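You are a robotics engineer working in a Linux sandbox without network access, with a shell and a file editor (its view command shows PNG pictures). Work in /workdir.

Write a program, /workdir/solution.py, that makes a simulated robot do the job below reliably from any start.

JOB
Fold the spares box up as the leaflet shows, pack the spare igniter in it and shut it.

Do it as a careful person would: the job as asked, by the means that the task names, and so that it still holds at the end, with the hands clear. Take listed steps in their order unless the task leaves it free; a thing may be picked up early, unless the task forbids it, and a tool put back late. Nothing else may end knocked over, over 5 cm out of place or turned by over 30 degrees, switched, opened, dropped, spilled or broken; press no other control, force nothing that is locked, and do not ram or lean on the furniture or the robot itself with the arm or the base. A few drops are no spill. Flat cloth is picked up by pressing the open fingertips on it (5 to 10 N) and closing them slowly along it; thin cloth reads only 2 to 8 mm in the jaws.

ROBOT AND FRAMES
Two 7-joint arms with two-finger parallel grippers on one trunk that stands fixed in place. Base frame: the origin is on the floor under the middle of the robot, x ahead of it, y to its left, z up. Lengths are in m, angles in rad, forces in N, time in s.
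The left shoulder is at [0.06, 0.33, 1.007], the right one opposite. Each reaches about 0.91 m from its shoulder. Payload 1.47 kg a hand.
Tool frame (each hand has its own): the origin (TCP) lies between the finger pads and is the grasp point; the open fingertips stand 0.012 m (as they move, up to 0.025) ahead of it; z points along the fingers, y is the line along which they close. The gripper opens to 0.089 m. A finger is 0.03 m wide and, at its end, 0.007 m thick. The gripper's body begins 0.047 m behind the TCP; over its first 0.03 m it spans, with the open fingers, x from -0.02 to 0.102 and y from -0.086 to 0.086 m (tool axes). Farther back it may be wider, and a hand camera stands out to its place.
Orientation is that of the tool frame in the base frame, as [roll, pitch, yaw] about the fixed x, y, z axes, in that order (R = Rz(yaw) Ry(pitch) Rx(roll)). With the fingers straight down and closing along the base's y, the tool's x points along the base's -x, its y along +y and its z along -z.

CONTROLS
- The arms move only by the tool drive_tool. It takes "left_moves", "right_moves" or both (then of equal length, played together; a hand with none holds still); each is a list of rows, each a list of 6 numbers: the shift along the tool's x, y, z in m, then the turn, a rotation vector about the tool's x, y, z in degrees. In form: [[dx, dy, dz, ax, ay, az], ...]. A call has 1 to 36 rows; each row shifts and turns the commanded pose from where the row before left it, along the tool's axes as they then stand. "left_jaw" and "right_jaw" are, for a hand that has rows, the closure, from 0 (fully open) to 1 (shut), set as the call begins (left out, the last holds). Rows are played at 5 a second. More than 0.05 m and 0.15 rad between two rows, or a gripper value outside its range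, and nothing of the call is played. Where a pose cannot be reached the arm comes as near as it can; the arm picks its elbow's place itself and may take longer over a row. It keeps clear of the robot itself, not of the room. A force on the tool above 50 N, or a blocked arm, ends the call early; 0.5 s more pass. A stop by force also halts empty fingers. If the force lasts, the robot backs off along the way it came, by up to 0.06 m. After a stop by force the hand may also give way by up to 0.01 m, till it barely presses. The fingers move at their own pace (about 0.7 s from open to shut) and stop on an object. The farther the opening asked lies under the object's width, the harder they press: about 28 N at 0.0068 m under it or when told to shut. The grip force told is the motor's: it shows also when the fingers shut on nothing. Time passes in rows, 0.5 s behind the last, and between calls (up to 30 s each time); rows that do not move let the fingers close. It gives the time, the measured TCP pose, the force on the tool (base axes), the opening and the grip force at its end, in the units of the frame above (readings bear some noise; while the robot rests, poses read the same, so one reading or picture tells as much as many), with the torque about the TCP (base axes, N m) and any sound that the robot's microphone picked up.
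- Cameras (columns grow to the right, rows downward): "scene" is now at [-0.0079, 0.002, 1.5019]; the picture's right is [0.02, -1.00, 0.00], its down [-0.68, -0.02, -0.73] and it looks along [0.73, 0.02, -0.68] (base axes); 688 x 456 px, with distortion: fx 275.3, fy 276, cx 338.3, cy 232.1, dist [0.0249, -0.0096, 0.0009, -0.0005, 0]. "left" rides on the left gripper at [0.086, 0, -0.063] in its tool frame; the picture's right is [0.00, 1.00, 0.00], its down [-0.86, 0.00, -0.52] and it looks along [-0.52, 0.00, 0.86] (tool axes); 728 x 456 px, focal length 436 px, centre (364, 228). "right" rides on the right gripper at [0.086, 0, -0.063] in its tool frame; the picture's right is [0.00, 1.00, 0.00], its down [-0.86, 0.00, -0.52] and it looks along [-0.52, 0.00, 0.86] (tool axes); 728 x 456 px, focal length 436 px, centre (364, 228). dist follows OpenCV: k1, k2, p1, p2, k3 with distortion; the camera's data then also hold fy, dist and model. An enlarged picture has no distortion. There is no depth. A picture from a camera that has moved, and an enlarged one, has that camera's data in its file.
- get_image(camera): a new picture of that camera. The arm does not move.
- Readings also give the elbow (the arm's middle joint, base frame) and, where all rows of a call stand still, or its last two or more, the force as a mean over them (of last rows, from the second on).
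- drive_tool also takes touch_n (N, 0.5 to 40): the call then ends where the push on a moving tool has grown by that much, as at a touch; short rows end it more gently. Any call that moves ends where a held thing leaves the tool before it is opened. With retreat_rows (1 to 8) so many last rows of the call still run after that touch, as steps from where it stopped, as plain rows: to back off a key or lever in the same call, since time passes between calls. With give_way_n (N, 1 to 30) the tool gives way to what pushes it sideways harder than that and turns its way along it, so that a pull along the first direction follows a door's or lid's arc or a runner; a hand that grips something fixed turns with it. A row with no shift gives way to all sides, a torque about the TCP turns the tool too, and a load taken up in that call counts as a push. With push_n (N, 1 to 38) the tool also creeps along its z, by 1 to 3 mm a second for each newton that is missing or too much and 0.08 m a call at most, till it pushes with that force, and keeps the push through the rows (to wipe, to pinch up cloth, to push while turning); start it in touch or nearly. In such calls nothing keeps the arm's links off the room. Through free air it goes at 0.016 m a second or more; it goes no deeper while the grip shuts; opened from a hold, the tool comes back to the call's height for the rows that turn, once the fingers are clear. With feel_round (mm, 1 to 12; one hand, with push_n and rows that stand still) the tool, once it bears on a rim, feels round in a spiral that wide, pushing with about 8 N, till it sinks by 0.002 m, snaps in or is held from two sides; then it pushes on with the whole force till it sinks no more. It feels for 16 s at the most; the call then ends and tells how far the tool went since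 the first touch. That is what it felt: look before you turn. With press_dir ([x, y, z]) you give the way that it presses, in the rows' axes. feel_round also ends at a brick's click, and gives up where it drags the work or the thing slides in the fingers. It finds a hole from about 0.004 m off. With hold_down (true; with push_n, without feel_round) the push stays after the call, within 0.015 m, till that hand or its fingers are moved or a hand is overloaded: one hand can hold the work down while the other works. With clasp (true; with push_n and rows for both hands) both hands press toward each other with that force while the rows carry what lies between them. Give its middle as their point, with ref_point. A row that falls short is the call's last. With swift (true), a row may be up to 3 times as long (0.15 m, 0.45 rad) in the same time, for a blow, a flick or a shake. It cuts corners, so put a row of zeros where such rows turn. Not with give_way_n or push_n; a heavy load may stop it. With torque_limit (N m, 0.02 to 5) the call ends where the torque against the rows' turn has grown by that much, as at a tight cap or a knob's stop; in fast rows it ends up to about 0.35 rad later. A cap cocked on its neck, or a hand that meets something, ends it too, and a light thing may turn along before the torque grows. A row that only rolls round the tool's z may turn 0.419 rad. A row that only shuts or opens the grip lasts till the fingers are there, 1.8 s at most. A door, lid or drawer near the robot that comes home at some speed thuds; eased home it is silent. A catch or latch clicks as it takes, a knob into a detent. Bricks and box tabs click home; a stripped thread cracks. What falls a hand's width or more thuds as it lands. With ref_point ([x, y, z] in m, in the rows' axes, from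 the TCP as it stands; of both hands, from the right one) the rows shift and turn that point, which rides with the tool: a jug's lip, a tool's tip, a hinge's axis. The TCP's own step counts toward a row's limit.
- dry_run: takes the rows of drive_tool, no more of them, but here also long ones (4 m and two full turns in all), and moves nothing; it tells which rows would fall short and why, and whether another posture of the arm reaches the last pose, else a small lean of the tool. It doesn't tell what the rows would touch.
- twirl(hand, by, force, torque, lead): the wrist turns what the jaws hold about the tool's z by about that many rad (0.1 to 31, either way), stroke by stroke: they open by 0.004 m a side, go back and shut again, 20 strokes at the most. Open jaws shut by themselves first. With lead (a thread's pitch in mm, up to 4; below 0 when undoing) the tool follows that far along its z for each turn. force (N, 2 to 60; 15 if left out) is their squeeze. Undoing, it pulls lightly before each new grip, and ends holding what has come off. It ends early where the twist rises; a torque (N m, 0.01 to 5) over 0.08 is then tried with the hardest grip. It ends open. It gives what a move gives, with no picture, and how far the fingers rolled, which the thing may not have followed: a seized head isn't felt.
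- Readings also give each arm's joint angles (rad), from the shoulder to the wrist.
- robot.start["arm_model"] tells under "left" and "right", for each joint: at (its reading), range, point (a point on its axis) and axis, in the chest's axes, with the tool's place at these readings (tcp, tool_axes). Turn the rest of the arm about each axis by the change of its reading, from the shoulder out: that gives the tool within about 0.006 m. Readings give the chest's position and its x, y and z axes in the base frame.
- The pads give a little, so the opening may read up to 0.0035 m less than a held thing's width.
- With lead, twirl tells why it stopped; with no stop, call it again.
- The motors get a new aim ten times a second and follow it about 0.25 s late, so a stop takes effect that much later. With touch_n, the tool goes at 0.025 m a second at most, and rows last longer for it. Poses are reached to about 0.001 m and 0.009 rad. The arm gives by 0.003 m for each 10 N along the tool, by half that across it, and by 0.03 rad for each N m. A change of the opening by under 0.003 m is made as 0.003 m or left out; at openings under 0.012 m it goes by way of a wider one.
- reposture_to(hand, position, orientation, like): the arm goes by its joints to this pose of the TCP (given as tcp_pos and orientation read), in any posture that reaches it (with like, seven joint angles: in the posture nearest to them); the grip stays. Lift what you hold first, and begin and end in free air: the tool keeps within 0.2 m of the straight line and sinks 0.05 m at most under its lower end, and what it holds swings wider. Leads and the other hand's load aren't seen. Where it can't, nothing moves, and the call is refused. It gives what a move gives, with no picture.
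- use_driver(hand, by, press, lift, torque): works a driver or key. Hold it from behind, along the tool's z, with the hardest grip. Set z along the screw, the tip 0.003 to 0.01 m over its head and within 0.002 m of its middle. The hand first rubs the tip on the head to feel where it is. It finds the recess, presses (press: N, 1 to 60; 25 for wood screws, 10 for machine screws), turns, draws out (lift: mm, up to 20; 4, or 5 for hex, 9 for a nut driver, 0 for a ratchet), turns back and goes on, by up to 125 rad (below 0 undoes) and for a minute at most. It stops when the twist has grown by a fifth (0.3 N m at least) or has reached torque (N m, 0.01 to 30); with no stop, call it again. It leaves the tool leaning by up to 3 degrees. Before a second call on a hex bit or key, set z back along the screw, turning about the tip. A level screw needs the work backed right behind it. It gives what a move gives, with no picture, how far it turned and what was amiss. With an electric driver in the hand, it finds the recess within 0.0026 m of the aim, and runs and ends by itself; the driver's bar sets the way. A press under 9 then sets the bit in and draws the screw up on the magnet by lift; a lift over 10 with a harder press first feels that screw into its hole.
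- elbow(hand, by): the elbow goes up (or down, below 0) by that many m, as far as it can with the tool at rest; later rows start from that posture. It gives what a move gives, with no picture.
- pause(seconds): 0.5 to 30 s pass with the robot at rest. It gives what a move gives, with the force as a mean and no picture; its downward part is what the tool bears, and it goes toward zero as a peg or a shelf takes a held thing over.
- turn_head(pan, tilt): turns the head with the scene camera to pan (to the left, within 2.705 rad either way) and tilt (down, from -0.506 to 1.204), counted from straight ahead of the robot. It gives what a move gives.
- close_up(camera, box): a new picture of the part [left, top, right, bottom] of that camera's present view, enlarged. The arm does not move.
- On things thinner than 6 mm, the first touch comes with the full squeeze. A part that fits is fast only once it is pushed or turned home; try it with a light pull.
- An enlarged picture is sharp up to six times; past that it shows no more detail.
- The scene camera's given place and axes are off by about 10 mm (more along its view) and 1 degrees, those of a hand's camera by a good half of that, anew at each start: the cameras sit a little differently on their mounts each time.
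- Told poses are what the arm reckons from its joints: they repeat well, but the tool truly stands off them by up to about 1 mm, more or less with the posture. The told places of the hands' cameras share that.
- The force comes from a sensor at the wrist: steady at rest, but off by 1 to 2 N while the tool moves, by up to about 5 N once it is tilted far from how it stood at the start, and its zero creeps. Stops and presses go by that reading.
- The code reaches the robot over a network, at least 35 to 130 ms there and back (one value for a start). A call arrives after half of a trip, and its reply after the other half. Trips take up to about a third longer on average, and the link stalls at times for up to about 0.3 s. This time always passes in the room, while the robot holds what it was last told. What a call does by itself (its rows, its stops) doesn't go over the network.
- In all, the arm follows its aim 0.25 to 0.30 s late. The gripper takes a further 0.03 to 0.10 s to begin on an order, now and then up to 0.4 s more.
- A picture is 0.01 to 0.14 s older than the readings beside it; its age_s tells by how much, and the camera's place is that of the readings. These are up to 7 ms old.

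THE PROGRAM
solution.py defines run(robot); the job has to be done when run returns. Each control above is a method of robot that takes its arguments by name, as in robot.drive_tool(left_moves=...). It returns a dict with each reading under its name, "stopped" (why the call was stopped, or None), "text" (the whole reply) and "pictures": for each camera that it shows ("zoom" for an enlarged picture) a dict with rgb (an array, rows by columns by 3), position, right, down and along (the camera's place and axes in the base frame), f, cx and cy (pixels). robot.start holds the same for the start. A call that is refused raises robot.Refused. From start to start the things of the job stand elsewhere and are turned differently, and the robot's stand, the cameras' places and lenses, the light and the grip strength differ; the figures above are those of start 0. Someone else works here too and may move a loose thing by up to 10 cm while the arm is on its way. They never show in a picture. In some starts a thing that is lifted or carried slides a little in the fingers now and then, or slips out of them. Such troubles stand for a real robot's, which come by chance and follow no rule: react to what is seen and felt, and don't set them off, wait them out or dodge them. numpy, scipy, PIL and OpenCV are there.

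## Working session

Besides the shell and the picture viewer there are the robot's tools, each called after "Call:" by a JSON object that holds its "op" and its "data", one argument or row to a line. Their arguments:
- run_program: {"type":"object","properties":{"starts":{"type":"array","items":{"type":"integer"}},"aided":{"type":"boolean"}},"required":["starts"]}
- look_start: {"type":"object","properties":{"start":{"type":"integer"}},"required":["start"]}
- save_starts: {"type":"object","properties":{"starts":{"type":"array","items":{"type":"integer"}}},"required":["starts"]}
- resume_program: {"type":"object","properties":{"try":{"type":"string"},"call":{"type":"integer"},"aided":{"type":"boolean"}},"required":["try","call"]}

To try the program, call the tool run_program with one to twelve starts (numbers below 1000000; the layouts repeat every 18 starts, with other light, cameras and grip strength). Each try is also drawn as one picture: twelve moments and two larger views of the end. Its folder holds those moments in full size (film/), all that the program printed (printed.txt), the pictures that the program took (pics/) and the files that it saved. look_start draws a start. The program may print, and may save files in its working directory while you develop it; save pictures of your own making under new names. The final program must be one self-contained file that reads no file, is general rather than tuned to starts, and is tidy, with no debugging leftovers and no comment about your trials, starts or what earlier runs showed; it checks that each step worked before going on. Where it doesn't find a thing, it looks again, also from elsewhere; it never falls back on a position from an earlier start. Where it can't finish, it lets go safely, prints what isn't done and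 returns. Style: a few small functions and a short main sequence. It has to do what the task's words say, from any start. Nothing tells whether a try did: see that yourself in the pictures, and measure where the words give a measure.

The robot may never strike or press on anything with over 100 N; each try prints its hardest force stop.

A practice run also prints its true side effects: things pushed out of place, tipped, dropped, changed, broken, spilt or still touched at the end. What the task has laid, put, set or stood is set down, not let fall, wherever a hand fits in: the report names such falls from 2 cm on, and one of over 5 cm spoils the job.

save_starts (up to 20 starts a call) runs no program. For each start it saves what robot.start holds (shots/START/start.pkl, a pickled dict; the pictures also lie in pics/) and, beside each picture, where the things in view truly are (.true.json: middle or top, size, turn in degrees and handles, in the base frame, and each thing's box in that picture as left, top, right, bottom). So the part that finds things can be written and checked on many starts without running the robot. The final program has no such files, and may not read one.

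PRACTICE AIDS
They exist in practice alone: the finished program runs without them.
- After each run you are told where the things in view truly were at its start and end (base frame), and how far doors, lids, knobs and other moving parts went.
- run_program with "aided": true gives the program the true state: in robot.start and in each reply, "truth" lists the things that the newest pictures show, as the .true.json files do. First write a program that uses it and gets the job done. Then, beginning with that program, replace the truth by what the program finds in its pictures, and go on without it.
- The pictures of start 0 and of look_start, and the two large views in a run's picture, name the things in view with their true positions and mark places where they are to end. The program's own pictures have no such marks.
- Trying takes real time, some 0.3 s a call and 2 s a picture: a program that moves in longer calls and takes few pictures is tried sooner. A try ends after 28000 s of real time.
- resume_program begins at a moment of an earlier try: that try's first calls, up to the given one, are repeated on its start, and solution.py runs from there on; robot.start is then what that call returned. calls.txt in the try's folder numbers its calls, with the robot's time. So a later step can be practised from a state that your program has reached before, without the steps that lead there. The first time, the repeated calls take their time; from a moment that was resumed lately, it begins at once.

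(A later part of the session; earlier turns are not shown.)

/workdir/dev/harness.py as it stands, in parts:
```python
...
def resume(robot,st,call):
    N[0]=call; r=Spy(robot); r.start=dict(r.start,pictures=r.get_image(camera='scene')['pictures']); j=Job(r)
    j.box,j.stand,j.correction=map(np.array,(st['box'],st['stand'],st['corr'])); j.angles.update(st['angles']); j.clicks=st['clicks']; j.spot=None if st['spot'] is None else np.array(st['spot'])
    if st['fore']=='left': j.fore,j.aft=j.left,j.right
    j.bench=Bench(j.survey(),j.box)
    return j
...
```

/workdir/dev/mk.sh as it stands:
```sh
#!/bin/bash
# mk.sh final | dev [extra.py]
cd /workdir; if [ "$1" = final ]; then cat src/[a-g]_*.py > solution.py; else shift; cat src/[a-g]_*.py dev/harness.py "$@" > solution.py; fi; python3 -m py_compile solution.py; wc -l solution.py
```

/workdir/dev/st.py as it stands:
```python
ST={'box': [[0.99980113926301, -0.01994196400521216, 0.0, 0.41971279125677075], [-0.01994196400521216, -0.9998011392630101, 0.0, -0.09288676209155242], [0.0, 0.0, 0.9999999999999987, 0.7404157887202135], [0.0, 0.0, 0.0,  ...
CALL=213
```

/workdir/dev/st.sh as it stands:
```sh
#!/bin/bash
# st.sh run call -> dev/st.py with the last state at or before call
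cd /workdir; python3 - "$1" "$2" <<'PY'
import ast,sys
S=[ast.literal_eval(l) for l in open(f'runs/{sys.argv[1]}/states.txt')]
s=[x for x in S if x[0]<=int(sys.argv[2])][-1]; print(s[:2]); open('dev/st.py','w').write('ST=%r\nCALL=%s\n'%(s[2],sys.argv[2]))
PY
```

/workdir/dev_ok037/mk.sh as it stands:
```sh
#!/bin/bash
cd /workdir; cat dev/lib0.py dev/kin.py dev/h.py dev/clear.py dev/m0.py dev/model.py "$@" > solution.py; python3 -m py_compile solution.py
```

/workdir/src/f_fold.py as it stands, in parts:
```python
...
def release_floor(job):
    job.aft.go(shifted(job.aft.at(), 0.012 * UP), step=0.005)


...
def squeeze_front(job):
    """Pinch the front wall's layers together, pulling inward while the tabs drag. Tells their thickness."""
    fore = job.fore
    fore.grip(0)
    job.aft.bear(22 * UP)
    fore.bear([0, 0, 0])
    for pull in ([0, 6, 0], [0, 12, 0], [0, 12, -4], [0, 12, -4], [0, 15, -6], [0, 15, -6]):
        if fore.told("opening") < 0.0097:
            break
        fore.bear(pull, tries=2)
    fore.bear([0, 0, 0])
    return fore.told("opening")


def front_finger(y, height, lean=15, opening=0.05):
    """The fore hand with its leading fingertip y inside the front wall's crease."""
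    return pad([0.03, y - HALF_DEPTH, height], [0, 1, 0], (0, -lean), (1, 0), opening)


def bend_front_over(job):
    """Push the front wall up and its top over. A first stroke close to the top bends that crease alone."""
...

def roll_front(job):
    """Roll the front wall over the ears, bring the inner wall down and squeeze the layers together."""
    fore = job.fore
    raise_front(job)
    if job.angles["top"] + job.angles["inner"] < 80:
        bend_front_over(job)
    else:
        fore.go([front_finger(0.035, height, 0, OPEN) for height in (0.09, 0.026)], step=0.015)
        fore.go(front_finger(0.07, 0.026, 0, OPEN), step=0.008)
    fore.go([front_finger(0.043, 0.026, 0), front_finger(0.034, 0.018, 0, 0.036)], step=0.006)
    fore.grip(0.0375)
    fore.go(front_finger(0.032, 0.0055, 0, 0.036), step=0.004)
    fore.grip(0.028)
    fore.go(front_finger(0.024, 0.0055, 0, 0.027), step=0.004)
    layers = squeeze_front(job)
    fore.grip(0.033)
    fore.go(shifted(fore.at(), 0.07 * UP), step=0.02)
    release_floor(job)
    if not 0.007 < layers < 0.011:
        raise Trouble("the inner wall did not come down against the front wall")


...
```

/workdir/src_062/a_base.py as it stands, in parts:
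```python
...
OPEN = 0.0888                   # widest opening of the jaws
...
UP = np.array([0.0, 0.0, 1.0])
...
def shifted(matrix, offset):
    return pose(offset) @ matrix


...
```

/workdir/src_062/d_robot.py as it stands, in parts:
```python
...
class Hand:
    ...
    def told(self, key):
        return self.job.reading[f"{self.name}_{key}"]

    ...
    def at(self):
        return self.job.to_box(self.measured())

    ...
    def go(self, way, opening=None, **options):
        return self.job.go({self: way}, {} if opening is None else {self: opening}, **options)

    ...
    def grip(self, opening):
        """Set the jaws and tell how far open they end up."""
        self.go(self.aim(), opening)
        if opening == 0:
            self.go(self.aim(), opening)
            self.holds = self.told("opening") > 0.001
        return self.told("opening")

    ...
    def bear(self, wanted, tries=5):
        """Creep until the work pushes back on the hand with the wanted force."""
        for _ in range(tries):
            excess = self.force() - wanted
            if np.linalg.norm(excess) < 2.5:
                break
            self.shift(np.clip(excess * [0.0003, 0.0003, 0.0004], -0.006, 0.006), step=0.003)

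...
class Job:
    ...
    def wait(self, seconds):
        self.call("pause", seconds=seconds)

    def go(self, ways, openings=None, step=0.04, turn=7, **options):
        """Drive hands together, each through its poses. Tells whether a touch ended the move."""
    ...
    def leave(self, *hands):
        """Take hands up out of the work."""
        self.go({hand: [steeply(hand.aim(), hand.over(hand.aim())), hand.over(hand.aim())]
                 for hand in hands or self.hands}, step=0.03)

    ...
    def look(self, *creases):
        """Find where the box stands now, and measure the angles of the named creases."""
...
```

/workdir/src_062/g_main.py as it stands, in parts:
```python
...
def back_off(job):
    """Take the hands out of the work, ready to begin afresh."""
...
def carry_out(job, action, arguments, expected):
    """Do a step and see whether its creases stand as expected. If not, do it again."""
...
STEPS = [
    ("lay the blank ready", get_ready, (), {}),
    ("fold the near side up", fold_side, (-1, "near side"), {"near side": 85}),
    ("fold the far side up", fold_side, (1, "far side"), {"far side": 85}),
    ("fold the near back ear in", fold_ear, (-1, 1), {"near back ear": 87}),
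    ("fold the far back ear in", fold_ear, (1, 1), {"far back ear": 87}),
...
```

Call:
{"op": "resume_program", "data": {
  "try": "062_start2045",
  "call": 213,
  "aided": true
}}

```text
start 2045: the program ran to its end; ended at 584 s after 64 calls; force stops 0; side effects: none; picture: runs/065_start2045/film.png
truly, at the start (base frame, m): spares box middle [0.449, 0.187, 0.741], turned 171.0 degrees; spare igniter middle [0.648, -0.221, 0.756], turned -129.0 degrees; spares box inside top [0.449, 0.185, 0.743], turned 171.0 degrees; spares box wall top middle [0.468, 0.304, 0.741], turned to -0.0 degrees (shut 90.0, open 0.0); spares box inner wall middle [0.473, 0.33, 0.741], turned to -0.0 degrees (shut 90.0, open 0.0); spares box front wall middle [0.464, 0.277, 0.741], turned to -0.0 degrees (shut 90.0, open 0.0); spares box right front ear middle [0.355, 0.296, 0.741], turned to -0.0 degrees (shut 90.0, open 0.0); spares box right side middle [0.34, 0.205, 0.741], turned to -0.0 degrees (shut 90.0, open 0.0); spares box left front ear middle [0.573, 0.26, 0.741], turned to -0.0 degrees (shut 90.0, open 0.0); spares box left lid wing middle [0.519, -0.006, 0.741], turned to 0.0 degrees (shut 90.0, open 0.0); spares box lid flap middle [0.408, -0.067, 0.741], turned to 0.0 degrees (shut 90.0, open 0.0); spares box left side middle [0.558, 0.169, 0.741], turned to -0.0 degrees (shut 90.0, open 0.0); spares box back wall middle [0.434, 0.097, 0.741], turned to -0.0 degrees (shut 90.0, open 0.0); spares box right back ear middle [0.326, 0.116, 0.741], turned to 0.0 degrees (shut 90.0, open 0.0); spares box lid middle [0.421, 0.013, 0.741], turned to -0.0 degrees (shut 90.0, open 0.0); spares box left back ear middle [0.544, 0.08, 0.741], turned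 to 0.0 degrees (shut 90.0, open 0.0)
truly, at the end (base frame, m): spares box middle [0.422, -0.094, 0.742], turned 179.0 degrees; spares box inside top [0.422, -0.096, 0.743], turned 179.0 degrees; spares box wall top middle [0.423, -0.031, 0.79], turned to 87.5 degrees (shut 90.0, open 0.0); spares box front wall middle [0.423, -0.027, 0.766], turned to 89.4 degrees (shut 90.0, open 0.0); spares box inner wall middle [0.423, -0.035, 0.766], turned to 91.6 degrees (shut 90.0, open 0.0); spares box right front ear middle [0.366, -0.03, 0.766], turned to 89.6 degrees (shut 90.0, open 0.0); spares box left front ear middle [0.481, -0.032, 0.766], turned to 89.6 degrees (shut 90.0, open 0.0); spares box right back ear middle [0.361, -0.158, 0.766], turned to 85.8 degrees (shut 90.0, open 0.0); spares box left back ear middle [0.48, -0.161, 0.766], turned to 86.0 degrees (shut 90.0, open 0.0); spares box back wall middle [0.42, -0.185, 0.742], turned to -0.1 degrees (shut 90.0, open 0.0); spares box lid middle [0.418, -0.271, 0.742], turned to 0.0 degrees (shut 90.0, open 0.0); spares box right side middle [0.335, -0.092, 0.766], turned to 89.1 degrees (shut 90.0, open 0.0); spares box left side middle [0.509, -0.096, 0.766], turned to 89.1 degrees (shut 90.0, open 0.0); spares box right lid wing middle [0.318, -0.271, 0.742], turned to 0.1 degrees (shut 90.0, open 0.0); spares box left lid wing middle [0.518, -0.276, 0.742], turned to 0.0 degrees (shut 90.0, open 0.0); spares box lid flap middle [0.416, -0.351, 0.742], turned to 0.0 degrees (shut 90.0, open 0.0)
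truly, parts that move: spares box wall top turns from 90 (shut) to 0 (open) degrees: -0 at the start, -0.1 to 98.3 on the way, 87.5 at the end; spares box inner wall turns from 90 (shut) to 0 (open) degrees: -0 at the start, -1.5 to 108.8 on the way, 91.6 at the end; spares box front wall turns from 90 (shut) to 0 (open) degrees: -0 at the start, -0 to 90.6 on the way, 89.4 at the end; spares box right front ear turns from 90 (shut) to 0 (open) degrees: -0 at the start, -10.2 to 144.8 on the way, 89.6 at the end; spares box right side turns from 90 (shut) to 0 (open) degrees: -0 at the start, -0 to 139.4 on the way, 89.1 at the end; spares box left front ear turns from 90 (shut) to 0 (open) degrees: -0 at the start, -10 to 144.4 on the way, 89.6 at the end; spares box left lid wing turns from 90 (shut) to 0 (open) degrees: 0 at the start, 0 to 0.1 on the way, 0 at the end; spares box lid flap turns from 90 (shut) to 0 (open) degrees: 0 at the start, -0.1 to 0 on the way, 0 at the end
```

```bash
cd /workdir && cut -d'|' -f1 $(ls -d runs/* | tail -1)/log.txt | grep -E "=|!!|fit" | cut -c1-140
```

```text
    . 216 arrive:639 F [ 0.5 -0.1  0.2] A [ 0.2 -1.1  0.9] o 88.8 0.0 rbe=86 lbe=86 rfe=86 lfe=86 RS=83 LS=83 
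   fit q 0.97 
    . 232 pry_up:953 F [ 0.5 -0.   0.4] A [-1.6  3.4 22.2] o 88.8 0.0 WT=17 IW=-2 
    . 234 raise_front:1038 F [ 0.6 -3.   2.7] A [-1.2  2.9 21.7] o 88.8 0.0 FW=49 WT=46 IW=10 
    . 235 raise_front:1038 F [ 0.5 -2.   2.2] A [-1.2  3.  21.9] o 88.8 0.0 FW=56 
    . 236 raise_front:1039 F [ 0.4 -0.   0.3] A [-1.2  2.8 22. ] o 88.8 0.0 FW=25 WT=23 IW=1 
    . 239 bend_front_over:1070 F [ 0.2 -1.6  0.3] A [-1.1  2.5 21.7] o 46.8 0.0 FW=70 WT=34 IW=5 
    . 240 bend_front_over:1071 F [0.1 1.2 7.3] A [-1.   2.3 21.6] o 49.6 0.0 rfe=89 lfe=89 RS=88 LS=88 FW=82 WT=88 IW=10 
    . 241 bend_front_over:1072 F [ 1.1 -1.1  1.2] A [-1.   2.4 21.6] o 46.8 0.0 rfe=86 lfe=86 RS=83 LS=83 FW=70 WT=52 IW=3 
    . 242 bend_front_over:1073 F [ 0.4 -0.8  4.2] A [-0.6  1.9 21.1] o 47.3 0.0 rfe=94 lfe=94 RS=90 LS=90 FW=91 WT=97 IW=14 
    . 243 roll_front:1085 F [0.3 0.5 4.4] A [-0.6  1.9 21.4] o 47.3 0.0 IW=31 
    . 244 grip<roll_front:1086 F [-0.2 -0.7  4.4] A [-0.7  2.2 21.3] o 36.7 0.0 rfe=92 lfe=92 IW=39 
  !!STOP 245 roll_front:1087 stopped in row 4 (left hand): the held thing left the tool; the commanded pose is now the measured one
    . 245 roll_front:1087 F [ 0.2 -0.8  4. ] A [-0.9  0.2  3.3] o 35.7 0.0 IW=47 
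    . 246 roll_front:1087 F [0.8 0.9 3.3] A [-1.4  2.6 22.1] o 35.9 0.0 rfe=90 lfe=90 IW=49 
    . 247 grip<roll_front:1088 F [ 0.6 -3.1  0.7] A [-1.5  2.7 22.1] o 28.3 0.0 IW=59 
    . 249 grip<squeeze_front:1045 F [-2.6 -5.8  4.1] A [-0.2  1.5 20.3] o 19.1 0.0 RS=88 LS=88 FW=89 WT=78 IW=90 
    . 250 grip<squeeze_front:1045 F [-2.6 -7.8  4.8] A [-1.3  2.7 21.9] o 15.5 0.0 WT=72 IW=101 
    . 251 shift<bear:496 F [ -2.1 -10.3   5. ] A [-1.   2.2 21.8] o 9.2 0.0 IW=109 
    . 257 grip<roll_front:1091 F [ 0.1 -0.1  0.9] A [-1.2  2.1 22.1] o 31.3 0.0 WT=75 IW=104 
    . 259 release_floor:959 F [0.7 0.1 0.7] A [-0.2 -0.6  0.3] o 31.3 0.0 IW=102 
   fit q 0.98 {'front': 88, 'top': 90, 'inner': 90}
== roll_front() call 261 t 554 err [-2.  -0.6  0.6] -0.2 [420.  -94.6 740.4] q
   fit q 0.98 
    . 265 shift<touch:487 F [ 0.4 -0.1  0.7] A [-0.1 -0.5  0.5] o 0.0 0.0 WT=79 IW=100 
  !! 266 shift<bear:496 heard: click, click
    . 266 shift<bear:496 F [-0.8 -1.   5. ] A [-0.2 -0.5  0.5] o 0.0 0.0 WT=81 IW=98 
    . 271 shift<bear:496 F [-1.8 -0.9 20.2] A [-0.2 -0.5  0.5] o 0.0 0.0 WT=84 IW=95 
    . 272 shift<bear:496 F [-3.5 -1.8 24.2] A [-0.2 -0.4  0.5] o 0.0 0.0 WT=86 IW=93 
    . 275 seat_tabs:1106 F [0.1 0.2 0.7] A [-0.1 -0.5  0.4] o 0.0 0.0 WT=88 
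   fit q 0.97 {'front': 88, 'near side': 88, 'far side': 89}
== seat_tabs() call 277 t 584 err [-1.7 -0.7 -0.4] -0.2 [420.3 -94.7 740.4] q
```

```bash
cd /workdir && sed -n '248,252p' runs/065*/calls.txt | cut -c1-100; dev/st.sh 062_start2045 213; sed -i 's/CALL=.*/CALL=250/' dev/st.py; cat > dev/x.py <<'E'
def run(robot):
    j=resume(robot,ST,CALL); fore=j.fore
    fore.grip(0.033); fore.go(shifted(fore.at(), 0.07 * UP), step=0.02); release_floor(j); j.leave()
    j.angles.update(STEPS[7][3]); j.look(*STEPS[7][3])
    for s_ in STEPS[7:9]: carry_out(j,*s_[1:])
E
dev/mk.sh dev dev/st.py dev/x.py
```

```text
248 540.0 s drive_tool
249 541.1 s drive_tool
250 541.9 s drive_tool
251 543.2 s drive_tool
252 544.2 s drive_tool
(213, 'fold_ear(1, -1)')
1468 solution.py
```

Call:
{"op": "resume_program", "data": {
  "try": "065_start2045",
  "call": 250,
  "aided": true
}}

```text
start 2045: the program ran to its end; ended at 612 s after 48 calls; force stops 0; side effects: none; picture: runs/066_start2045/film.png
truly, at the start (base frame, m): spares box middle [0.449, 0.187, 0.741], turned 171.0 degrees; spare igniter middle [0.648, -0.221, 0.756], turned -129.0 degrees; spares box inside top [0.449, 0.185, 0.743], turned 171.0 degrees; spares box wall top middle [0.468, 0.304, 0.741], turned to -0.0 degrees (shut 90.0, open 0.0); spares box inner wall middle [0.473, 0.33, 0.741], turned to -0.0 degrees (shut 90.0, open 0.0); spares box front wall middle [0.464, 0.277, 0.741], turned to -0.0 degrees (shut 90.0, open 0.0); spares box right front ear middle [0.355, 0.296, 0.741], turned to -0.0 degrees (shut 90.0, open 0.0); spares box right side middle [0.34, 0.205, 0.741], turned to -0.0 degrees (shut 90.0, open 0.0); spares box left front ear middle [0.573, 0.26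, 0.741], turned to -0.0 degrees (shut 90.0, open 0.0); spares box left lid wing middle [0.519, -0.006, 0.741], turned to 0.0 degrees (shut 90.0, open 0.0); spares box lid flap middle [0.408, -0.067, 0.741], turned to 0.0 degrees (shut 90.0, open 0.0); spares box left side middle [0.558, 0.169, 0.741], turned to -0.0 degrees (shut 90.0, open 0.0); spares box back wall middle [0.434, 0.097, 0.741], turned to -0.0 degrees (shut 90.0, open 0.0); spares box right back ear middle [0.326, 0.116, 0.741], turned to 0.0 degrees (shut 90.0, open 0.0); spares box lid middle [0.421, 0.013, 0.741], turned to -0.0 degrees (shut 90.0, open 0.0); spares box left back ear middle [0.544, 0.08, 0.741], turned to 0.0 degrees (shut 90.0, open 0.0)
truly, at the end (base frame, m): spares box middle [0.419, -0.093, 0.742], turned 179.0 degrees; spares box inside top [0.419, -0.095, 0.743], turned 179.0 degrees; spares box wall top middle [0.42, -0.03, 0.79], turned to 88.2 degrees (shut 90.0, open 0.0); spares box front wall middle [0.42, -0.026, 0.766], turned to 89.4 degrees (shut 90.0, open 0.0); spares box inner wall middle [0.42, -0.034, 0.766], turned to 90.9 degrees (shut 90.0, open 0.0); spares box right front ear middle [0.363, -0.029, 0.766], turned to 89.6 degrees (shut 90.0, open 0.0); spares box left front ear middle [0.478, -0.031, 0.766], turned to 89.6 degrees (shut 90.0, open 0.0); spares box right back ear middle [0.358, -0.157, 0.766], turned to 85.7 degrees (shut 90.0, open 0.0); spares box left back ear middle [0.478, -0.16, 0.766], turned to 86.0 degrees (shut 90.0, open 0.0); spares box back wall middle [0.417, -0.184, 0.742], turned to -0.1 degrees (shut 90.0, open 0.0); spares box lid middle [0.416, -0.27, 0.742], turned to 0.1 degrees (shut 90.0, open 0.0); spares box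 right side middle [0.332, -0.092, 0.766], turned to 89.2 degrees (shut 90.0, open 0.0); spares box left side middle [0.506, -0.095, 0.766], turned to 89.2 degrees (shut 90.0, open 0.0); spares box right lid wing middle [0.316, -0.271, 0.742], turned to 0.1 degrees (shut 90.0, open 0.0); spares box left lid wing middle [0.515, -0.274, 0.742], turned to 0.0 degrees (shut 90.0, open 0.0); spares box lid flap middle [0.414, -0.35, 0.742], turned to -0.0 degrees (shut 90.0, open 0.0)
truly, parts that move: spares box wall top turns from 90 (shut) to 0 (open) degrees: -0 at the start, -0 to 98.3 on the way, 88.2 at the end; spares box inner wall turns from 90 (shut) to 0 (open) degrees: -0 at the start, -1.5 to 101.6 on the way, 90.9 at the end; spares box front wall turns from 90 (shut) to 0 (open) degrees: -0 at the start, -0 to 90.6 on the way, 89.4 at the end; spares box right front ear turns from 90 (shut) to 0 (open) degrees: -0 at the start, -0 to 93.7 on the way, 89.6 at the end; spares box right side turns from 90 (shut) to 0 (open) degrees: -0 at the start, -0 to 90.6 on the way, 89.2 at the end; spares box left front ear turns from 90 (shut) to 0 (open) degrees: -0 at the start, -0 to 93.7 on the way, 89.6 at the end; spares box left lid wing turns from 90 (shut) to 0 (open) degrees: 0 at the start, 0 to 0 on the way, 0 at the end; spares box lid flap turns from 90 (shut) to 0 (open) degrees: 0 at the start, 0 to 0 on the way, -0 at the end
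```

```bash
cd /workdir && cut -d'|' -f1 $(ls -d runs/* | tail -1)/log.txt | grep -E "=|!!|fit" | cut -c1-140
```

```text
    . 253 grip<run:1466 F [ 0.7 -0.2  0.5] A [-1.2  2.7 22. ] o 31.3 0.0 rbe=86 lbe=86 rfe=90 lfe=90 RS=89 LS=89 FW=90 WT=78 IW=101 
   fit q 0.98 {'front': 88, 'top': 90, 'inner': 90}
   fit q 0.97 
    . 262 shift<bear:496 F [ 0.5 -0.   0.8] A [-2.4  2.  12.2] o 88.8 0.0 WT=80 
    . 263 shift<bear:496 F [ 0.4 -0.   0.9] A [-6.5  3.3 24.8] o 88.8 0.0 IW=99 
  !!CLEAR 267 -6 mm part 4
  !!CLEAR 268 -6 mm part 5
  !!CLEAR 269 -4 mm part 4
  !! 272 roll_front:1089 heard: click, click
   fit q 0.97 {'front': 88, 'top': 90, 'inner': 90}
== roll_front() call 283 t 583 err [-2.1 -0.3  0.6] -0.0 [416.9 -93.3 740.4] q
   fit q 0.98 
    . 292 shift<bear:496 F [-2.  -0.7 15.4] A [-0.3 -0.3  0.6] o 0.0 0.0 WT=82 IW=97 
    . 293 shift<bear:496 F [-3.3 -2.7 23.2] A [-0.3 -0.3  0.5] o 0.0 0.0 WT=86 IW=93 
    . 295 wait<seat_tabs:1105 F [-0.8 -0.6 21.8] A [-0.2 -0.2  0.7] o 0.0 0.0 WT=88 IW=91 
   fit q 0.98 {'front': 88, 'near side': 88, 'far side': 89}
== seat_tabs() call 298 t 612 err [-1.7 -0.5 -0.4] -0.0 [417.3 -93.5 740.4] q
```

```bash
cd /workdir && python3 - <<'E'
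p='src/f_fold.py'; s=open(p).read()
old=s[s.index("        fore.go([front_finger(0.035, height, 0, OPEN)"):s.index("    fore.go([front_finger(0.043, 0.026, 0), front")]
new='''        fore.go(front_finger(-0.04, 0.11, 35), 0.05)
        fore.go([front_finger(-0.04, 0.066, 35), front_finger(0.036, 0.064, 35),
                 front_finger(0.04, 0.035, 8)], step=0.006)
'''
s=s.replace(old,new)
open(p,'w').write(s)
E
sed -i 's/CALL=.*/CALL=248/' dev/st.py; cat > dev/x.py <<'E'
def run(robot):
    j=resume(robot,ST,CALL); fore=j.fore
    fore.grip(0.018); j.wait(5)
    fore.grip(0.05); fore.go(shifted(fore.at(), 0.07 * UP), step=0.02); release_floor(j); j.leave()
    j.angles.update(STEPS[7][3]); j.look(*STEPS[7][3])
    for s_ in STEPS[7:9]: carry_out(j,*s_[1:])
E
dev/mk.sh dev dev/st.py dev/x.py
```

```text
1470 solution.py
```

Call:
{"op": "resume_program", "data": {
  "try": "065_start2045",
  "call": 248,
  "aided": true
}}

```text
start 2045: the program crashed; ended at 551 s after 6 calls; force stops 1, the hardest at 50 N; side effects: spares is still touched; picture: runs/067_start2045/film.png
truly, at the start (base frame, m): spares box middle [0.449, 0.187, 0.741], turned 171.0 degrees; spare igniter middle [0.648, -0.221, 0.756], turned -129.0 degrees; spares box inside top [0.449, 0.185, 0.743], turned 171.0 degrees; spares box wall top middle [0.468, 0.304, 0.741], turned to -0.0 degrees (shut 90.0, open 0.0); spares box inner wall middle [0.473, 0.33, 0.741], turned to -0.0 degrees (shut 90.0, open 0.0); spares box front wall middle [0.464, 0.277, 0.741], turned to -0.0 degrees (shut 90.0, open 0.0); spares box right front ear middle [0.355, 0.296, 0.741], turned to -0.0 degrees (shut 90.0, open 0.0); spares box right side middle [0.34, 0.205, 0.741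], turned to -0.0 degrees (shut 90.0, open 0.0); spares box left front ear middle [0.573, 0.26, 0.741], turned to -0.0 degrees (shut 90.0, open 0.0); spares box left lid wing middle [0.519, -0.006, 0.741], turned to 0.0 degrees (shut 90.0, open 0.0); spares box lid flap middle [0.408, -0.067, 0.741], turned to 0.0 degrees (shut 90.0, open 0.0); spares box left side middle [0.558, 0.169, 0.741], turned to -0.0 degrees (shut 90.0, open 0.0); spares box back wall middle [0.434, 0.097, 0.741], turned to -0.0 degrees (shut 90.0, open 0.0); spares box right back ear middle [0.326, 0.116, 0.741], turned to 0.0 degrees (shut 90.0, open 0.0); spares box lid middle [0.421, 0.013, 0.741], turned to -0.0 degrees (shut 90.0, open 0.0); spares box left back ear middle [0.544, 0.08, 0.741], turned to 0.0 degrees (shut 90.0, open 0.0)
truly, at the end (base frame, m): spares box middle [0.421, -0.09, 0.741], turned -179.0 degrees; spare igniter middle [0.583, 0.41, 0.756], turned -180.0 degrees; spares box inside top [0.421, -0.091, 0.743], turned -179.0 degrees; spares box back wall middle [0.422, -0.18, 0.742], turned to 0.6 degrees (shut 90.0, open 0.0); spares box inner wall middle [0.42, -0.013, 0.799], turned to 49.4 degrees (shut 90.0, open 0.0); spares box right back ear middle [0.359, -0.156, 0.768], turned to 85.6 degrees (shut 90.0, open 0.0); spares box left back ear middle [0.484, -0.154, 0.768], turned to 85.8 degrees (shut 90.0, open 0.0); spares box wall top middle [0.419, 0.007, 0.782], turned to 45.0 degrees (shut 90.0, open 0.0); spares box left front ear middle [0.48, -0.023, 0.769], turned to 85.5 degrees (shut 90.0, open 0.0); spares box front wall middle [0.42, -0.008, 0.76], turned to 51.2 degrees (shut 90.0, open 0.0); spares box right side middle [0.331, -0.091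, 0.766], turned to 83.4 degrees (shut 90.0, open 0.0); spares box left side middle [0.51, -0.089, 0.766], turned to 83.4 degrees (shut 90.0, open 0.0); spares box right front ear middle [0.36, -0.025, 0.769], turned to 85.5 degrees (shut 90.0, open 0.0); spares box lid middle [0.423, -0.266, 0.742], turned to -0.8 degrees (shut 90.0, open 0.0); spares box right lid wing middle [0.323, -0.27, 0.742], turned to 0.1 degrees (shut 90.0, open 0.0); spares box lid flap middle [0.424, -0.347, 0.742], turned to 0.1 degrees (shut 90.0, open 0.0)
truly, parts that move: spares box wall top turns from 90 (shut) to 0 (open) degrees: -0 at the start, -0 to 98.3 on the way, 45 at the end; spares box inner wall turns from 90 (shut) to 0 (open) degrees: -0 at the start, -1.5 to 88 on the way, 49.4 at the end; spares box front wall turns from 90 (shut) to 0 (open) degrees: -0 at the start, -0 to 90.6 on the way, 51.2 at the end; spares box right front ear turns from 90 (shut) to 0 (open) degrees: -0 at the start, -0 to 93.7 on the way, 85.5 at the end; spares box right side turns from 90 (shut) to 0 (open) degrees: -0 at the start, -0 to 90.6 on the way, 83.4 at the end; spares box left front ear turns from 90 (shut) to 0 (open) degrees: -0 at the start, -0 to 93.7 on the way, 85.5 at the end; spares box left lid wing turns from 90 (shut) to 0 (open) degrees: 0 at the start, 0 to 0 on the way, 0 at the end; spares box lid flap turns from 90 (shut) to 0 (open) degrees: 0 at the start, 0 to 0.1 on the way, 0.1 at the end
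Traceback (most recent call last):
  File "solution.py", line 1468, in run
    fore.grip(0.05); fore.go(shifted(fore.at(), 0.07 * UP), step=0.02); release_floor(j); j.leave()
                     ~~~~~~~^^^^^^^^^^^^^^^^^^^^^^^^^^^^^^^^^^^^^^^^^^
  File "solution.py", line 467, in go
    return self.job.go({self: way}, {} if opening is None else {self: opening}, **options)
           ~~~~~~~~~~~^^^^^^^^^^^^^^^^^^^^^^^^^^^^^^^^^^^^^^^^^^^^^^^^^^^^^^^^^^^^^^^^^^^^
  File "solution.py", line 1446, in go_checked
    return _go(s,ways,openings,**kw)
  File "solution.py", line 600, in go
    raise Trouble(stopped or "an arm cannot reach the work")
<run_path>.Trouble: stopped in row 4 (right hand): the force on the tool passed its limit at 50 N (the readings are from after the stop); the commanded pose is now the measured one
```

```bash
cd /workdir && cut -d'|' -f1 $(ls -d runs/* | tail -1)/log.txt | grep -E "=|!!|fit" | cut -c1-140
```

```text
    . 251 grip<run:1467 F [-0.2 -3.6  1.2] A [-1.2  2.5 22. ] o 21.6 0.0 rbe=86 lbe=86 rfe=90 lfe=90 RS=89 LS=89 FW=89 WT=83 IW=82 
    . 252 wait<run:1467 F [-0.3 -4.   1.1] A [-1.3  2.6 22.2] o 19.9 0.0 WT=79 IW=88 
    . 253 grip<run:1468 F [-0.8  2.1  0.5] A [-1.3  2.3 22. ] o 48.1 0.0 FW=87 WT=77 IW=71 
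  !!STOP 254 run:1468 stopped in row 4 (right hand): the force on the tool passed its limit at 50 N (the readings are from after the stop); 
    . 254 run:1468 F [ 0.8 -0.1  0.2] A [-1.1  0.   4.1] o 45.6 0.0 rfe=86 lfe=86 RS=83 LS=83 FW=51 WT=45 IW=49 
```

```bash
cd /workdir && sed -i 's/CALL=.*/CALL=254/' dev/st.py; cat > dev/x.py <<'E'
def run(robot):
    j=resume(robot,ST,CALL); fore=j.fore
    back_off(j); j.look(*STEPS[7][3])
    for s_ in STEPS[7:9]: carry_out(j,*s_[1:])
E
dev/mk.sh dev dev/st.py dev/x.py
```

```text
1468 solution.py
```

Call:
{"op": "resume_program", "data": {
  "try": "067_start2045",
  "call": 254,
  "aided": true
}}

```text
start 2045: the program crashed; ended at 774 s after 132 calls; force stops 1, the hardest at 50 N; side effects: none; picture: runs/068_start2045/film.png
truly, at the start (base frame, m): spares box middle [0.449, 0.187, 0.741], turned 171.0 degrees; spare igniter middle [0.648, -0.221, 0.756], turned -129.0 degrees; spares box inside top [0.449, 0.185, 0.743], turned 171.0 degrees; spares box wall top middle [0.468, 0.304, 0.741], turned to -0.0 degrees (shut 90.0, open 0.0); spares box inner wall middle [0.473, 0.33, 0.741], turned to -0.0 degrees (shut 90.0, open 0.0); spares box front wall middle [0.464, 0.277, 0.741], turned to -0.0 degrees (shut 90.0, open 0.0); spares box right front ear middle [0.355, 0.296, 0.741], turned to -0.0 degrees (shut 90.0, open 0.0); spares box right side middle [0.34, 0.205, 0.741], turned to -0.0 degrees (shut 90.0, open 0.0); spares box left front ear middle [0.573, 0.26, 0.741], turned to -0.0 degrees (shut 90.0, open 0.0); spares box left lid wing middle [0.519, -0.006, 0.741], turned to 0.0 degrees (shut 90.0, open 0.0); spares box lid flap middle [0.408, -0.067, 0.741],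 turned to 0.0 degrees (shut 90.0, open 0.0); spares box left side middle [0.558, 0.169, 0.741], turned to -0.0 degrees (shut 90.0, open 0.0); spares box back wall middle [0.434, 0.097, 0.741], turned to -0.0 degrees (shut 90.0, open 0.0); spares box right back ear middle [0.326, 0.116, 0.741], turned to 0.0 degrees (shut 90.0, open 0.0); spares box lid middle [0.421, 0.013, 0.741], turned to -0.0 degrees (shut 90.0, open 0.0); spares box left back ear middle [0.544, 0.08, 0.741], turned to 0.0 degrees (shut 90.0, open 0.0)
truly, at the end (base frame, m): spares box middle [0.419, -0.085, 0.741], turned -179.0 degrees; spare igniter middle [0.583, 0.41, 0.756], turned -180.0 degrees; spares box inside top [0.419, -0.087, 0.743], turned -179.0 degrees; spares box lid flap middle [0.424, -0.342, 0.742], turned to 0.0 degrees (shut 90.0, open 0.0); spares box right lid wing middle [0.323, -0.266, 0.742], turned to 0.1 degrees (shut 90.0, open 0.0); spares box lid middle [0.422, -0.261, 0.741], turned to -0.0 degrees (shut 90.0, open 0.0); spares box left lid wing middle [0.522, -0.263, 0.742], turned to 0.0 degrees (shut 90.0, open 0.0); spares box right back ear middle [0.357, -0.152, 0.769], turned to 85.5 degrees (shut 90.0, open 0.0); spares box back wall middle [0.421, -0.176, 0.741], turned to 0.0 degrees (shut 90.0, open 0.0); spares box left back ear middle [0.489, -0.149, 0.773], turned to 85.6 degrees (shut 90.0, open 0.0)
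truly, parts that move: spares box wall top turns from 90 (shut) to 0 (open) degrees: -0 at the start, -0 to 97.4 on the way, 56.3 at the end; spares box inner wall turns from 90 (shut) to 0 (open) degrees: -0 at the start, -0 to 88 on the way, 49.4 at the end; spares box front wall turns from 90 (shut) to 0 (open) degrees: -0 at the start, -0.1 to 89.8 on the way, 13.1 at the end; spares box right front ear turns from 90 (shut) to 0 (open) degrees: -0 at the start, -0 to 109.5 on the way, 85.9 at the end; spares box right side turns from 90 (shut) to 0 (open) degrees: -0 at the start, -0 to 92.1 on the way, 81.6 at the end; spares box left front ear turns from 90 (shut) to 0 (open) degrees: -0 at the start, -0 to 105.7 on the way, 86 at the end; spares box left lid wing turns from 90 (shut) to 0 (open) degrees: 0 at the start, 0 to 0 on the way, 0 at the end; spares box lid flap turns from 90 (shut) to 0 (open) degrees: 0 at the start, 0 to 0.1 on the way, 0 at the end
Traceback (most recent call last):
  File "solution.py", line 1468, in run
    for s_ in STEPS[7:9]: carry_out(j,*s_[1:])
                          ~~~~~~~~~^^^^^^^^^^^
  File "solution.py", line 1392, in w
    try: r=fn(*a,**k)
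           ~~^^^^^^^^
  File "solution.py", line 1310, in carry_out
    raise trouble or Trouble(f"not standing as it should: {', '.join(astray)}")
  File "solution.py", line 1299, in carry_out
    action(job, *arguments)
    ~~~~~~^^^^^^^^^^^^^^^^^
  File "solution.py", line 1392, in w
    try: r=fn(*a,**k)
           ~~^^^^^^^^
  File "solution.py", line 1096, in roll_front
    raise Trouble("the inner wall did not come down against the front wall")
<run_path>.Trouble: the inner wall did not come down against the front wall
```

```bash
cd /workdir && cut -d'|' -f1 $(ls -d runs/* | tail -1)/log.txt | grep -E "=|!!|fit" | cut -c1-140
```

```text
    . 257 let_go:915 F [ 0.6 -0.1  0.6] A [ 0.1 -0.3  0.7] o 45.6 0.0 rbe=86 lbe=86 rfe=86 lfe=86 RS=83 LS=83 FW=51 WT=45 IW=49 
  !!POSTURE 260 go_home:634 fore [-2.1  1.1  2.3  2.3 -0.8  1.7  0.4]
   fit q 0.84 {'front': 51, 'top': 39, 'inner': 0}
   fit q 0.92 
    . 275 bend_front_over:1071 F [-2.1 -1.3 10. ] A [-1.   1.5 23.2] o 48.1 0.4 rfe=98 lfe=98 RS=91 LS=91 FW=67 WT=59 IW=61 
    . 276 bend_front_over:1072 F [0.4 0.2 1.2] A [-1.   1.6 22.9] o 47.3 0.4 rfe=85 lfe=85 RS=83 LS=83 FW=51 WT=57 IW=49 
    . 277 bend_front_over:1073 F [0.3 0.3 7.2] A [-0.9  1.4 23.2] o 49.1 0.4 rfe=110 lfe=106 RS=92 LS=91 FW=75 WT=68 IW=47 
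  !!STOP 278 roll_front:1086 stopped in row 4 (left hand): the held thing left the tool; the commanded pose is now the measured one
    . 278 roll_front:1086 F [-0.8 -1.3  5.2] A [ 0.4 -0.4  3.4] o 49.1 0.0 rfe=108 lfe=100 WT=66 IW=49 
    . 279 roll_front:1086 F [1.6 1.8 6.9] A [-5.7  2.9 28.4] o 50.8 0.4 rfe=105 lfe=97 FW=73 
    . 280 grip<roll_front:1087 F [1.1 3.7 6.4] A [-5.   2.3 28. ] o 38.4 0.4 rfe=89 lfe=88 RS=90 FW=68 WT=63 IW=55 
    . 281 roll_front:1088 F [0.6 6.4 8.6] A [-4.8  2.2 27.8] o 40.3 0.4 WT=59 IW=61 
    . 282 grip<roll_front:1089 F [ 0.   6.1 10. ] A [-4.5  2.  27.6] o 36.3 0.4 FW=66 
    . 283 roll_front:1090 F [ 0.5  7.9 10.2] A [-4.2  1.6 27.2] o 33.2 0.4 FW=62 
    . 287 shift<bear:496 F [2.7 5.3 5.5] A [-0.1 -0.  21.3] o 33.6 0.4 FW=59 
    . 289 shift<bear:496 F [1.2 1.7 2.9] A [-0.2 -0.  21.2] o 33.6 0.4 FW=57 
    . 291 shift<bear:496 F [0.5 0.9 2. ] A [-0.3 -0.  21.4] o 33.6 0.4 rfe=87 LS=89 FW=55 IW=59 
    . 292 shift<bear:496 F [1.1 1.4 2.5] A [-0.3 -0.1 21.2] o 33.6 0.4 lfe=86 FW=52 
    . 293 shift<bear:496 F [-1.1  1.2  2.4] A [-0.1 -0.1 21.2] o 33.6 0.4 rfe=85 RS=88 FW=49 
    . 294 shift<bear:496 F [0.4 0.6 2. ] A [-0.3 -0.  21.3] o 33.6 0.4 lfe=84 LS=87 FW=45 
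    . 295 shift<bear:496 F [0.6 0.3 1.4] A [-0.3 -0.1 21.2] o 33.6 0.4 rfe=83 RS=85 LS=85 FW=42 IW=57 
    . 296 shift<bear:496 F [0.5 0.3 1.2] A [-0.2 -0.  21.2] o 33.6 0.4 RS=83 LS=83 FW=40 IW=53 
    . 297 shift<bear:496 F [-0.3  0.3  1.1] A [-0.2 -0.1 21.3] o 33.6 0.4 lfe=79 FW=38 
    . 298 shift<bear:496 F [0.6 0.9 1.4] A [-0.2 -0.3 21.1] o 33.6 0.4 lfe=76 WT=57 IW=50 
  !!STOP 299 shift<bear:496 stopped in row 2 (left hand): the held thing left the tool; the commanded pose is now the measured one
    . 299 shift<bear:496 F [0.3 0.6 1.5] A [ 0.2 -0.6  3.9] o 33.6 0.0 lfe=73 LS=80 FW=36 WT=54 IW=47 
  !!STOP 300 shift<bear:496 stopped in row 4 (left hand): the held thing left the tool; the commanded pose is now the measured one
  !!STOP 301 shift<bear:496 stopped in row 4 (left hand): the held thing left the tool; the commanded pose is now the measured one
    . 301 shift<bear:496 F [0.2 0.3 1.4] A [ 0.4 -0.7  3.6] o 33.6 0.0 FW=38 
  !!STOP 303 shift<bear:496 stopped in row 2 (left hand): the held thing left the tool; the commanded pose is now the measured one
    . 303 shift<bear:496 F [0.6 0.5 0.6] A [ 0.2 -0.9  3.8] o 33.6 0.0 lfe=70 LS=78 WT=51 IW=45 
    . 304 shift<bear:496 F [0.6 1.2 0.8] A [ 0.6 -0.9 18.5] o 33.6 0.4 FW=36 
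    . 305 shift<bear:496 F [0.2 0.7 0.7] A [ 0.6 -0.7 18.6] o 33.6 0.4 lfe=67 LS=76 WT=49 IW=43 
    . 306 shift<bear:496 F [0.9 0.9 0.7] A [ 0.6 -0.9 18.4] o 33.6 0.4 lfe=64 FW=33 WT=47 
    . 307 grip<roll_front:1092 F [0.2 0.3 2.6] A [ 0.7 -0.9 18.6] o 32.8 0.4 lfe=69 FW=0 WT=63 IW=58 
    . 308 roll_front:1093 F [ 0.5 -0.1  0.8] A [ 0.9 -1.1 18.1] o 31.3 0.4 FW=17 WT=55 IW=48 
  !!TROUBLE 309 roll_front the inner wall did not come down against the front wall
   fit q 0.79 {'front': 36, 'top': 45, 'inner': 0}
   fit q 0.82 
    . 329 bend_front_over:1071 F [ 0.5 -1.1  3. ] A [-1.   1.4 22.8] o 47.7 0.4 rfe=89 lfe=89 FW=14 WT=80 IW=68 
    . 330 bend_front_over:1072 F [0.3 0.2 1.1] A [-0.8  1.3 22.3] o 47.3 0.4 rfe=86 lfe=86 FW=18 WT=56 IW=49 
    . 331 bend_front_over:1073 F [-0.3  1.2  3.6] A [-0.9  1.4 22.6] o 47.3 0.4 FW=0 WT=74 IW=71 
    . 332 roll_front:1086 F [-0.3  1.6  3.9] A [-0.9  1.2 22.9] o 47.7 0.4 lfe=91 WT=77 IW=78 
    . 333 grip<roll_front:1087 F [0.8 1.8 2.6] A [-0.8  1.2 22.7] o 35.7 0.4 lfe=94 FW=3 WT=81 
    . 334 roll_front:1088 F [-0.6  2.1  3.8] A [-0.7  1.2 22.5] o 35.9 0.4 rfe=88 lfe=97 FW=0 WT=87 IW=85 
    . 335 grip<roll_front:1089 F [0.7 1.7 2.9] A [-0.8  1.1 22.7] o 26.5 0.4 rfe=90 FW=6 WT=90 
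    . 336 roll_front:1090 F [0.9 2.4 2.6] A [-0.8  1.2 22.6] o 26.5 0.4 FW=4 WT=88 
    . 337 grip<squeeze_front:1045 F [-0.1 -2.9  3. ] A [-0.7  1.2 22.6] o 4.4 0.4 FW=8 WT=91 
    . 340 shift<bear:496 F [-0.3 -2.6  0. ] A [-0.8  1.3 22.6] o 4.0 0.4 FW=6 
    . 342 shift<bear:496 F [ 1.7 -1.3 -1.9] A [-0.8  1.2 22.7] o 4.0 0.4 FW=2 
    . 344 grip<roll_front:1092 F [-0.9  2.4  3.1] A [-0.6  1.2 22.5] o 31.5 0.4 rfe=88 LS=74 FW=0 WT=82 IW=87 
    . 345 roll_front:1093 F [ 0.3 -0.2  0.6] A [-0.3  0.9 22.1] o 30.9 0.4 rfe=86 lfe=86 FW=15 WT=56 IW=49 
  !!TROUBLE 346 roll_front the inner wall did not come down against the front wall
   fit q 0.83 {'front': 33, 'top': 49, 'inner': 0}
   fit q 0.85 
    . 366 bend_front_over:1071 F [ 0.8 -0.6  2.7] A [-1.3  1.9 22.6] o 47.3 0.4 FW=11 WT=80 IW=68 
    . 367 bend_front_over:1072 F [0.3 0.3 0.9] A [-1.1  1.9 22.4] o 47.3 0.4 FW=16 WT=56 IW=49 
    . 368 bend_front_over:1073 F [-2.3  1.6  4.7] A [-1.1  1.7 22.4] o 46.8 0.4 lfe=89 FW=0 WT=72 IW=71 
    . 369 roll_front:1086 F [-2.2  2.9  4.8] A [-1.   1.7 22.3] o 47.7 0.4 lfe=94 WT=74 IW=78 
    . 370 grip<roll_front:1087 F [-2.2  2.1  3. ] A [-0.9  1.6 22.1] o 35.9 0.4 lfe=96 WT=79 
    . 371 roll_front:1088 F [-2.7  3.2  3.8] A [-0.8  1.5 22.2] o 36.3 0.4 rfe=88 lfe=100 WT=84 IW=87 
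    . 372 grip<roll_front:1089 F [-2.2  1.8  2.9] A [-0.9  1.5 22. ] o 26.9 0.4 FW=3 WT=88 
    . 373 roll_front:1090 F [-2.   3.   2.8] A [-0.7  1.4 21.8] o 26.9 0.4 FW=0 WT=86 
    . 377 grip<roll_front:1092 F [0.4 2.6 3.5] A [-0.7  1.2 22. ] o 31.3 0.4 WT=81 
    . 378 roll_front:1093 F [0.1 0.2 1. ] A [-0.7  1.3 22.1] o 30.9 0.4 rfe=86 lfe=86 LS=72 FW=13 WT=56 IW=49 
  !!TROUBLE 379 roll_front the inner wall did not come down against the front wall
   fit q 0.84 {'front': 29, 'top': 55, 'inner': 0}
```

```bash
cd /workdir && python3 - <<'E'
p='src/f_fold.py'; s=open(p).read()
s=s.replace('''    if job.angles["top"] + job.angles["inner"] < 80:
        bend_front_over(job)
    else:
        fore.go(front_finger(-0.04, 0.11, 35), 0.05)
        fore.go([front_finger(-0.04, 0.066, 35), front_finger(0.036, 0.064, 35),
                 front_finger(0.04, 0.035, 8)], step=0.006)
''','''    if job.angles["front"] < 38:
        bend_front_over(job)
    else:
        stand_front_up(job)
''')
s=s.replace('''def roll_front(job):''','''def stand_front_up(job):
    """Push a front wall that has sprung back upright with one finger, and its top down with the other."""
    job.fore.go(front_finger(-0.04, 0.11, 35), 0.05)
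    job.fore.go([front_finger(-0.04, 0.066, 35), front_finger(0.036, 0.064, 35),
                 front_finger(0.04, 0.035, 8)], step=0.006)


def roll_front(job):''')
old='''    fore.grip(0)
    job.aft.bear(22 * UP)
'''
new='''    if fore.grip(0) > 0.028:
        return fore.told("opening")
    job.aft.bear(22 * UP)
'''
assert old in s
s=s.replace(old,new)
open(p,'w').write(s)
E
dev/mk.sh dev dev/st.py dev/x.py
```

```text
1474 solution.py
```

Call:
{"op": "resume_program", "data": {
  "try": "067_start2045",
  "call": 254,
  "aided": true
}}

```text
start 2045: the program ran to its end; ended at 642 s after 54 calls; force stops 1, the hardest at 50 N; side effects: none; picture: runs/069_start2045/film.png
truly, at the start (base frame, m): spares box middle [0.449, 0.187, 0.741], turned 171.0 degrees; spare igniter middle [0.648, -0.221, 0.756], turned -129.0 degrees; spares box inside top [0.449, 0.185, 0.743], turned 171.0 degrees; spares box wall top middle [0.468, 0.304, 0.741], turned to -0.0 degrees (shut 90.0, open 0.0); spares box inner wall middle [0.473, 0.33, 0.741], turned to -0.0 degrees (shut 90.0, open 0.0); spares box front wall middle [0.464, 0.277, 0.741], turned to -0.0 degrees (shut 90.0, open 0.0); spares box right front ear middle [0.355, 0.296, 0.741], turned to -0.0 degrees (shut 90.0, open 0.0); spares box right side middle [0.34, 0.205, 0.741], turned to -0.0 degrees (shut 90.0, open 0.0); spares box left front ear middle [0.573, 0.26, 0.741], turned to -0.0 degrees (shut 90.0, open 0.0); spares box left lid wing middle [0.519, -0.006, 0.741], turned to 0.0 degrees (shut 90.0, open 0.0); spares box lid flap middle [0.408, -0.067, 0.741], turned to 0.0 degrees (shut 90.0, open 0.0); spares box left side middle [0.558, 0.169, 0.741],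 turned to -0.0 degrees (shut 90.0, open 0.0); spares box back wall middle [0.434, 0.097, 0.741], turned to -0.0 degrees (shut 90.0, open 0.0); spares box right back ear middle [0.326, 0.116, 0.741], turned to 0.0 degrees (shut 90.0, open 0.0); spares box lid middle [0.421, 0.013, 0.741], turned to -0.0 degrees (shut 90.0, open 0.0); spares box left back ear middle [0.544, 0.08, 0.741], turned to 0.0 degrees (shut 90.0, open 0.0)
truly, at the end (base frame, m): spares box middle [0.42, -0.09, 0.742], turned -180.0 degrees; spare igniter middle [0.583, 0.41, 0.756], turned -180.0 degrees; spares box inside top [0.42, -0.092, 0.743], turned -180.0 degrees; spares box wall top middle [0.419, -0.027, 0.79], turned to 87.4 degrees (shut 90.0, open 0.0); spares box front wall middle [0.419, -0.023, 0.766], turned to 89.4 degrees (shut 90.0, open 0.0); spares box inner wall middle [0.419, -0.03, 0.766], turned to 91.7 degrees (shut 90.0, open 0.0); spares box right front ear middle [0.361, -0.027, 0.766], turned to 89.6 degrees (shut 90.0, open 0.0); spares box left front ear middle [0.477, -0.026, 0.766], turned to 89.6 degrees (shut 90.0, open 0.0); spares box right back ear middle [0.36, -0.156, 0.766], turned to 85.5 degrees (shut 90.0, open 0.0); spares box left back ear middle [0.48, -0.155, 0.766], turned to 85.7 degrees (shut 90.0, open 0.0); spares box back wall middle [0.42, -0.181, 0.742], turned to -0.1 degrees (shut 90.0, open 0.0); spares box right side middle [0.333, -0.091, 0.766], turned to 89.1 degrees (shut 90.0, open 0.0); spares box left side middle [0.506, -0.089, 0.766], turned to 89.1 degrees (shut 90.0, open 0.0); spares box lid middle [0.421, -0.266, 0.742], turned to 0.0 degrees (shut 90.0, open 0.0); spares box right lid wing middle [0.321, -0.27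, 0.742], turned to 0.1 degrees (shut 90.0, open 0.0); spares box left lid wing middle [0.521, -0.269, 0.742], turned to 0.0 degrees (shut 90.0, open 0.0)
truly, parts that move: spares box wall top turns from 90 (shut) to 0 (open) degrees: -0 at the start, -0 to 87.4 on the way, 87.4 at the end; spares box inner wall turns from 90 (shut) to 0 (open) degrees: -0 at the start, -0 to 109.6 on the way, 91.7 at the end; spares box front wall turns from 90 (shut) to 0 (open) degrees: -0 at the start, -0 to 90.6 on the way, 89.4 at the end; spares box right front ear turns from 90 (shut) to 0 (open) degrees: -0 at the start, -0 to 91.3 on the way, 89.6 at the end; spares box right side turns from 90 (shut) to 0 (open) degrees: -0 at the start, -0 to 89.1 on the way, 89.1 at the end; spares box left front ear turns from 90 (shut) to 0 (open) degrees: -0 at the start, -0 to 91.3 on the way, 89.6 at the end; spares box left lid wing turns from 90 (shut) to 0 (open) degrees: 0 at the start, 0 to 0 on the way, 0 at the end; spares box lid flap turns from 90 (shut) to 0 (open) degrees: 0 at the start, 0 to 0.1 on the way, 0.1 at the end
```

```bash
cd /workdir && cut -d'|' -f1 $(ls -d runs/* | tail -1)/log.txt | grep -E "=|!!|fit" | cut -c1-140 | head -40
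```

```text
    . 257 let_go:915 F [ 0.5 -0.2  0.5] A [-0.  -0.3  0.7] o 45.6 0.0 rbe=86 lbe=86 rfe=86 lfe=86 RS=83 LS=83 FW=51 WT=45 IW=49 
  !!POSTURE 260 go_home:634 fore [-2.1  1.1  2.3  2.3 -0.8  1.7  0.4]
   fit q 0.84 {'front': 51, 'top': 39, 'inner': 0}
   fit q 0.92 
    . 273 stand_front_up:1080 F [-0.   1.5  1.9] A [-1.6  1.6 22. ] o 47.3 0.4 rfe=89 lfe=89 RS=85 LS=85 FW=86 WT=57 IW=62 
    . 274 roll_front:1092 F [0.3 1.8 0.9] A [-1.8  1.7 22.9] o 47.3 0.4 WT=65 IW=67 
  !!STOP 275 grip<roll_front:1093 stopped in row 1 (left hand): the held thing left the tool; the commanded pose is now the measured one
    . 275 grip<roll_front:1093 F [ 0.9 -0.7  0.4] A [-0.7  0.5  3.3] o 35.9 0.0 rfe=91 lfe=91 RS=87 LS=87 FW=89 WT=68 IW=74 
    . 277 roll_front:1094 F [-0.4 -0.4  1.4] A [-2.1  1.8 23.6] o 35.9 0.4 rfe=89 lfe=89 WT=78 IW=70 
    . 278 grip<roll_front:1095 F [-1.4 -3.9  1.9] A [-2.   1.8 23.6] o 27.5 0.4 rfe=91 lfe=91 IW=80 
    . 279 roll_front:1096 F [ 2.1  1.3 -1.3] A [-2.2  1.8 24.2] o 27.3 0.4 WT=80 
    . 280 grip<squeeze_front:1045 F [-0.2 -9.8  0.6] A [-2.2  3.6 24.3] o 9.2 0.4 WT=70 IW=110 
    . 288 grip<roll_front:1098 F [0.4 0.2 1. ] A [-0.6  2.  22.9] o 31.5 0.4 WT=75 IW=104 
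   fit q 0.97 {'front': 88, 'top': 90, 'inner': 90}
== roll_front() call 292 t 612 err [-1.5 -1.   0.6] 0.4 [418.5 -91.  740.4] q
   fit q 0.94 
    . 296 shift<touch:487 F [0.4 0.1 0.9] A [ 0.2 -0.2  0.6] o 0.0 0.0 RS=89 LS=89 WT=80 IW=99 
  !! 297 shift<bear:496 heard: click, click
    . 300 shift<bear:496 F [-3.1 -2.6 14.3] A [ 0.3 -0.2  0.7] o 0.0 0.0 FW=91 
    . 302 shift<bear:496 F [-1.6 -1.6 20.4] A [ 0.2 -0.2  0.6] o 0.0 0.0 WT=84 IW=96 
    . 303 shift<bear:496 F [-2.6 -2.2 23. ] A [ 0.2 -0.3  0.6] o 0.0 0.0 WT=86 IW=93 
    . 306 seat_tabs:1113 F [0.2 0.3 0.7] A [ 0.4 -0.3  0.5] o 0.0 0.0 FW=89 
   fit q 0.95 {'front': 90, 'near side': 88, 'far side': 89}
== seat_tabs() call 308 t 642 err [-2.1 -0.6 -0.4] 0.5 [417.9 -90.6 740.4] q
```

```bash
cd /workdir && dev/mk.sh dev
```

```text
1468 solution.py
```

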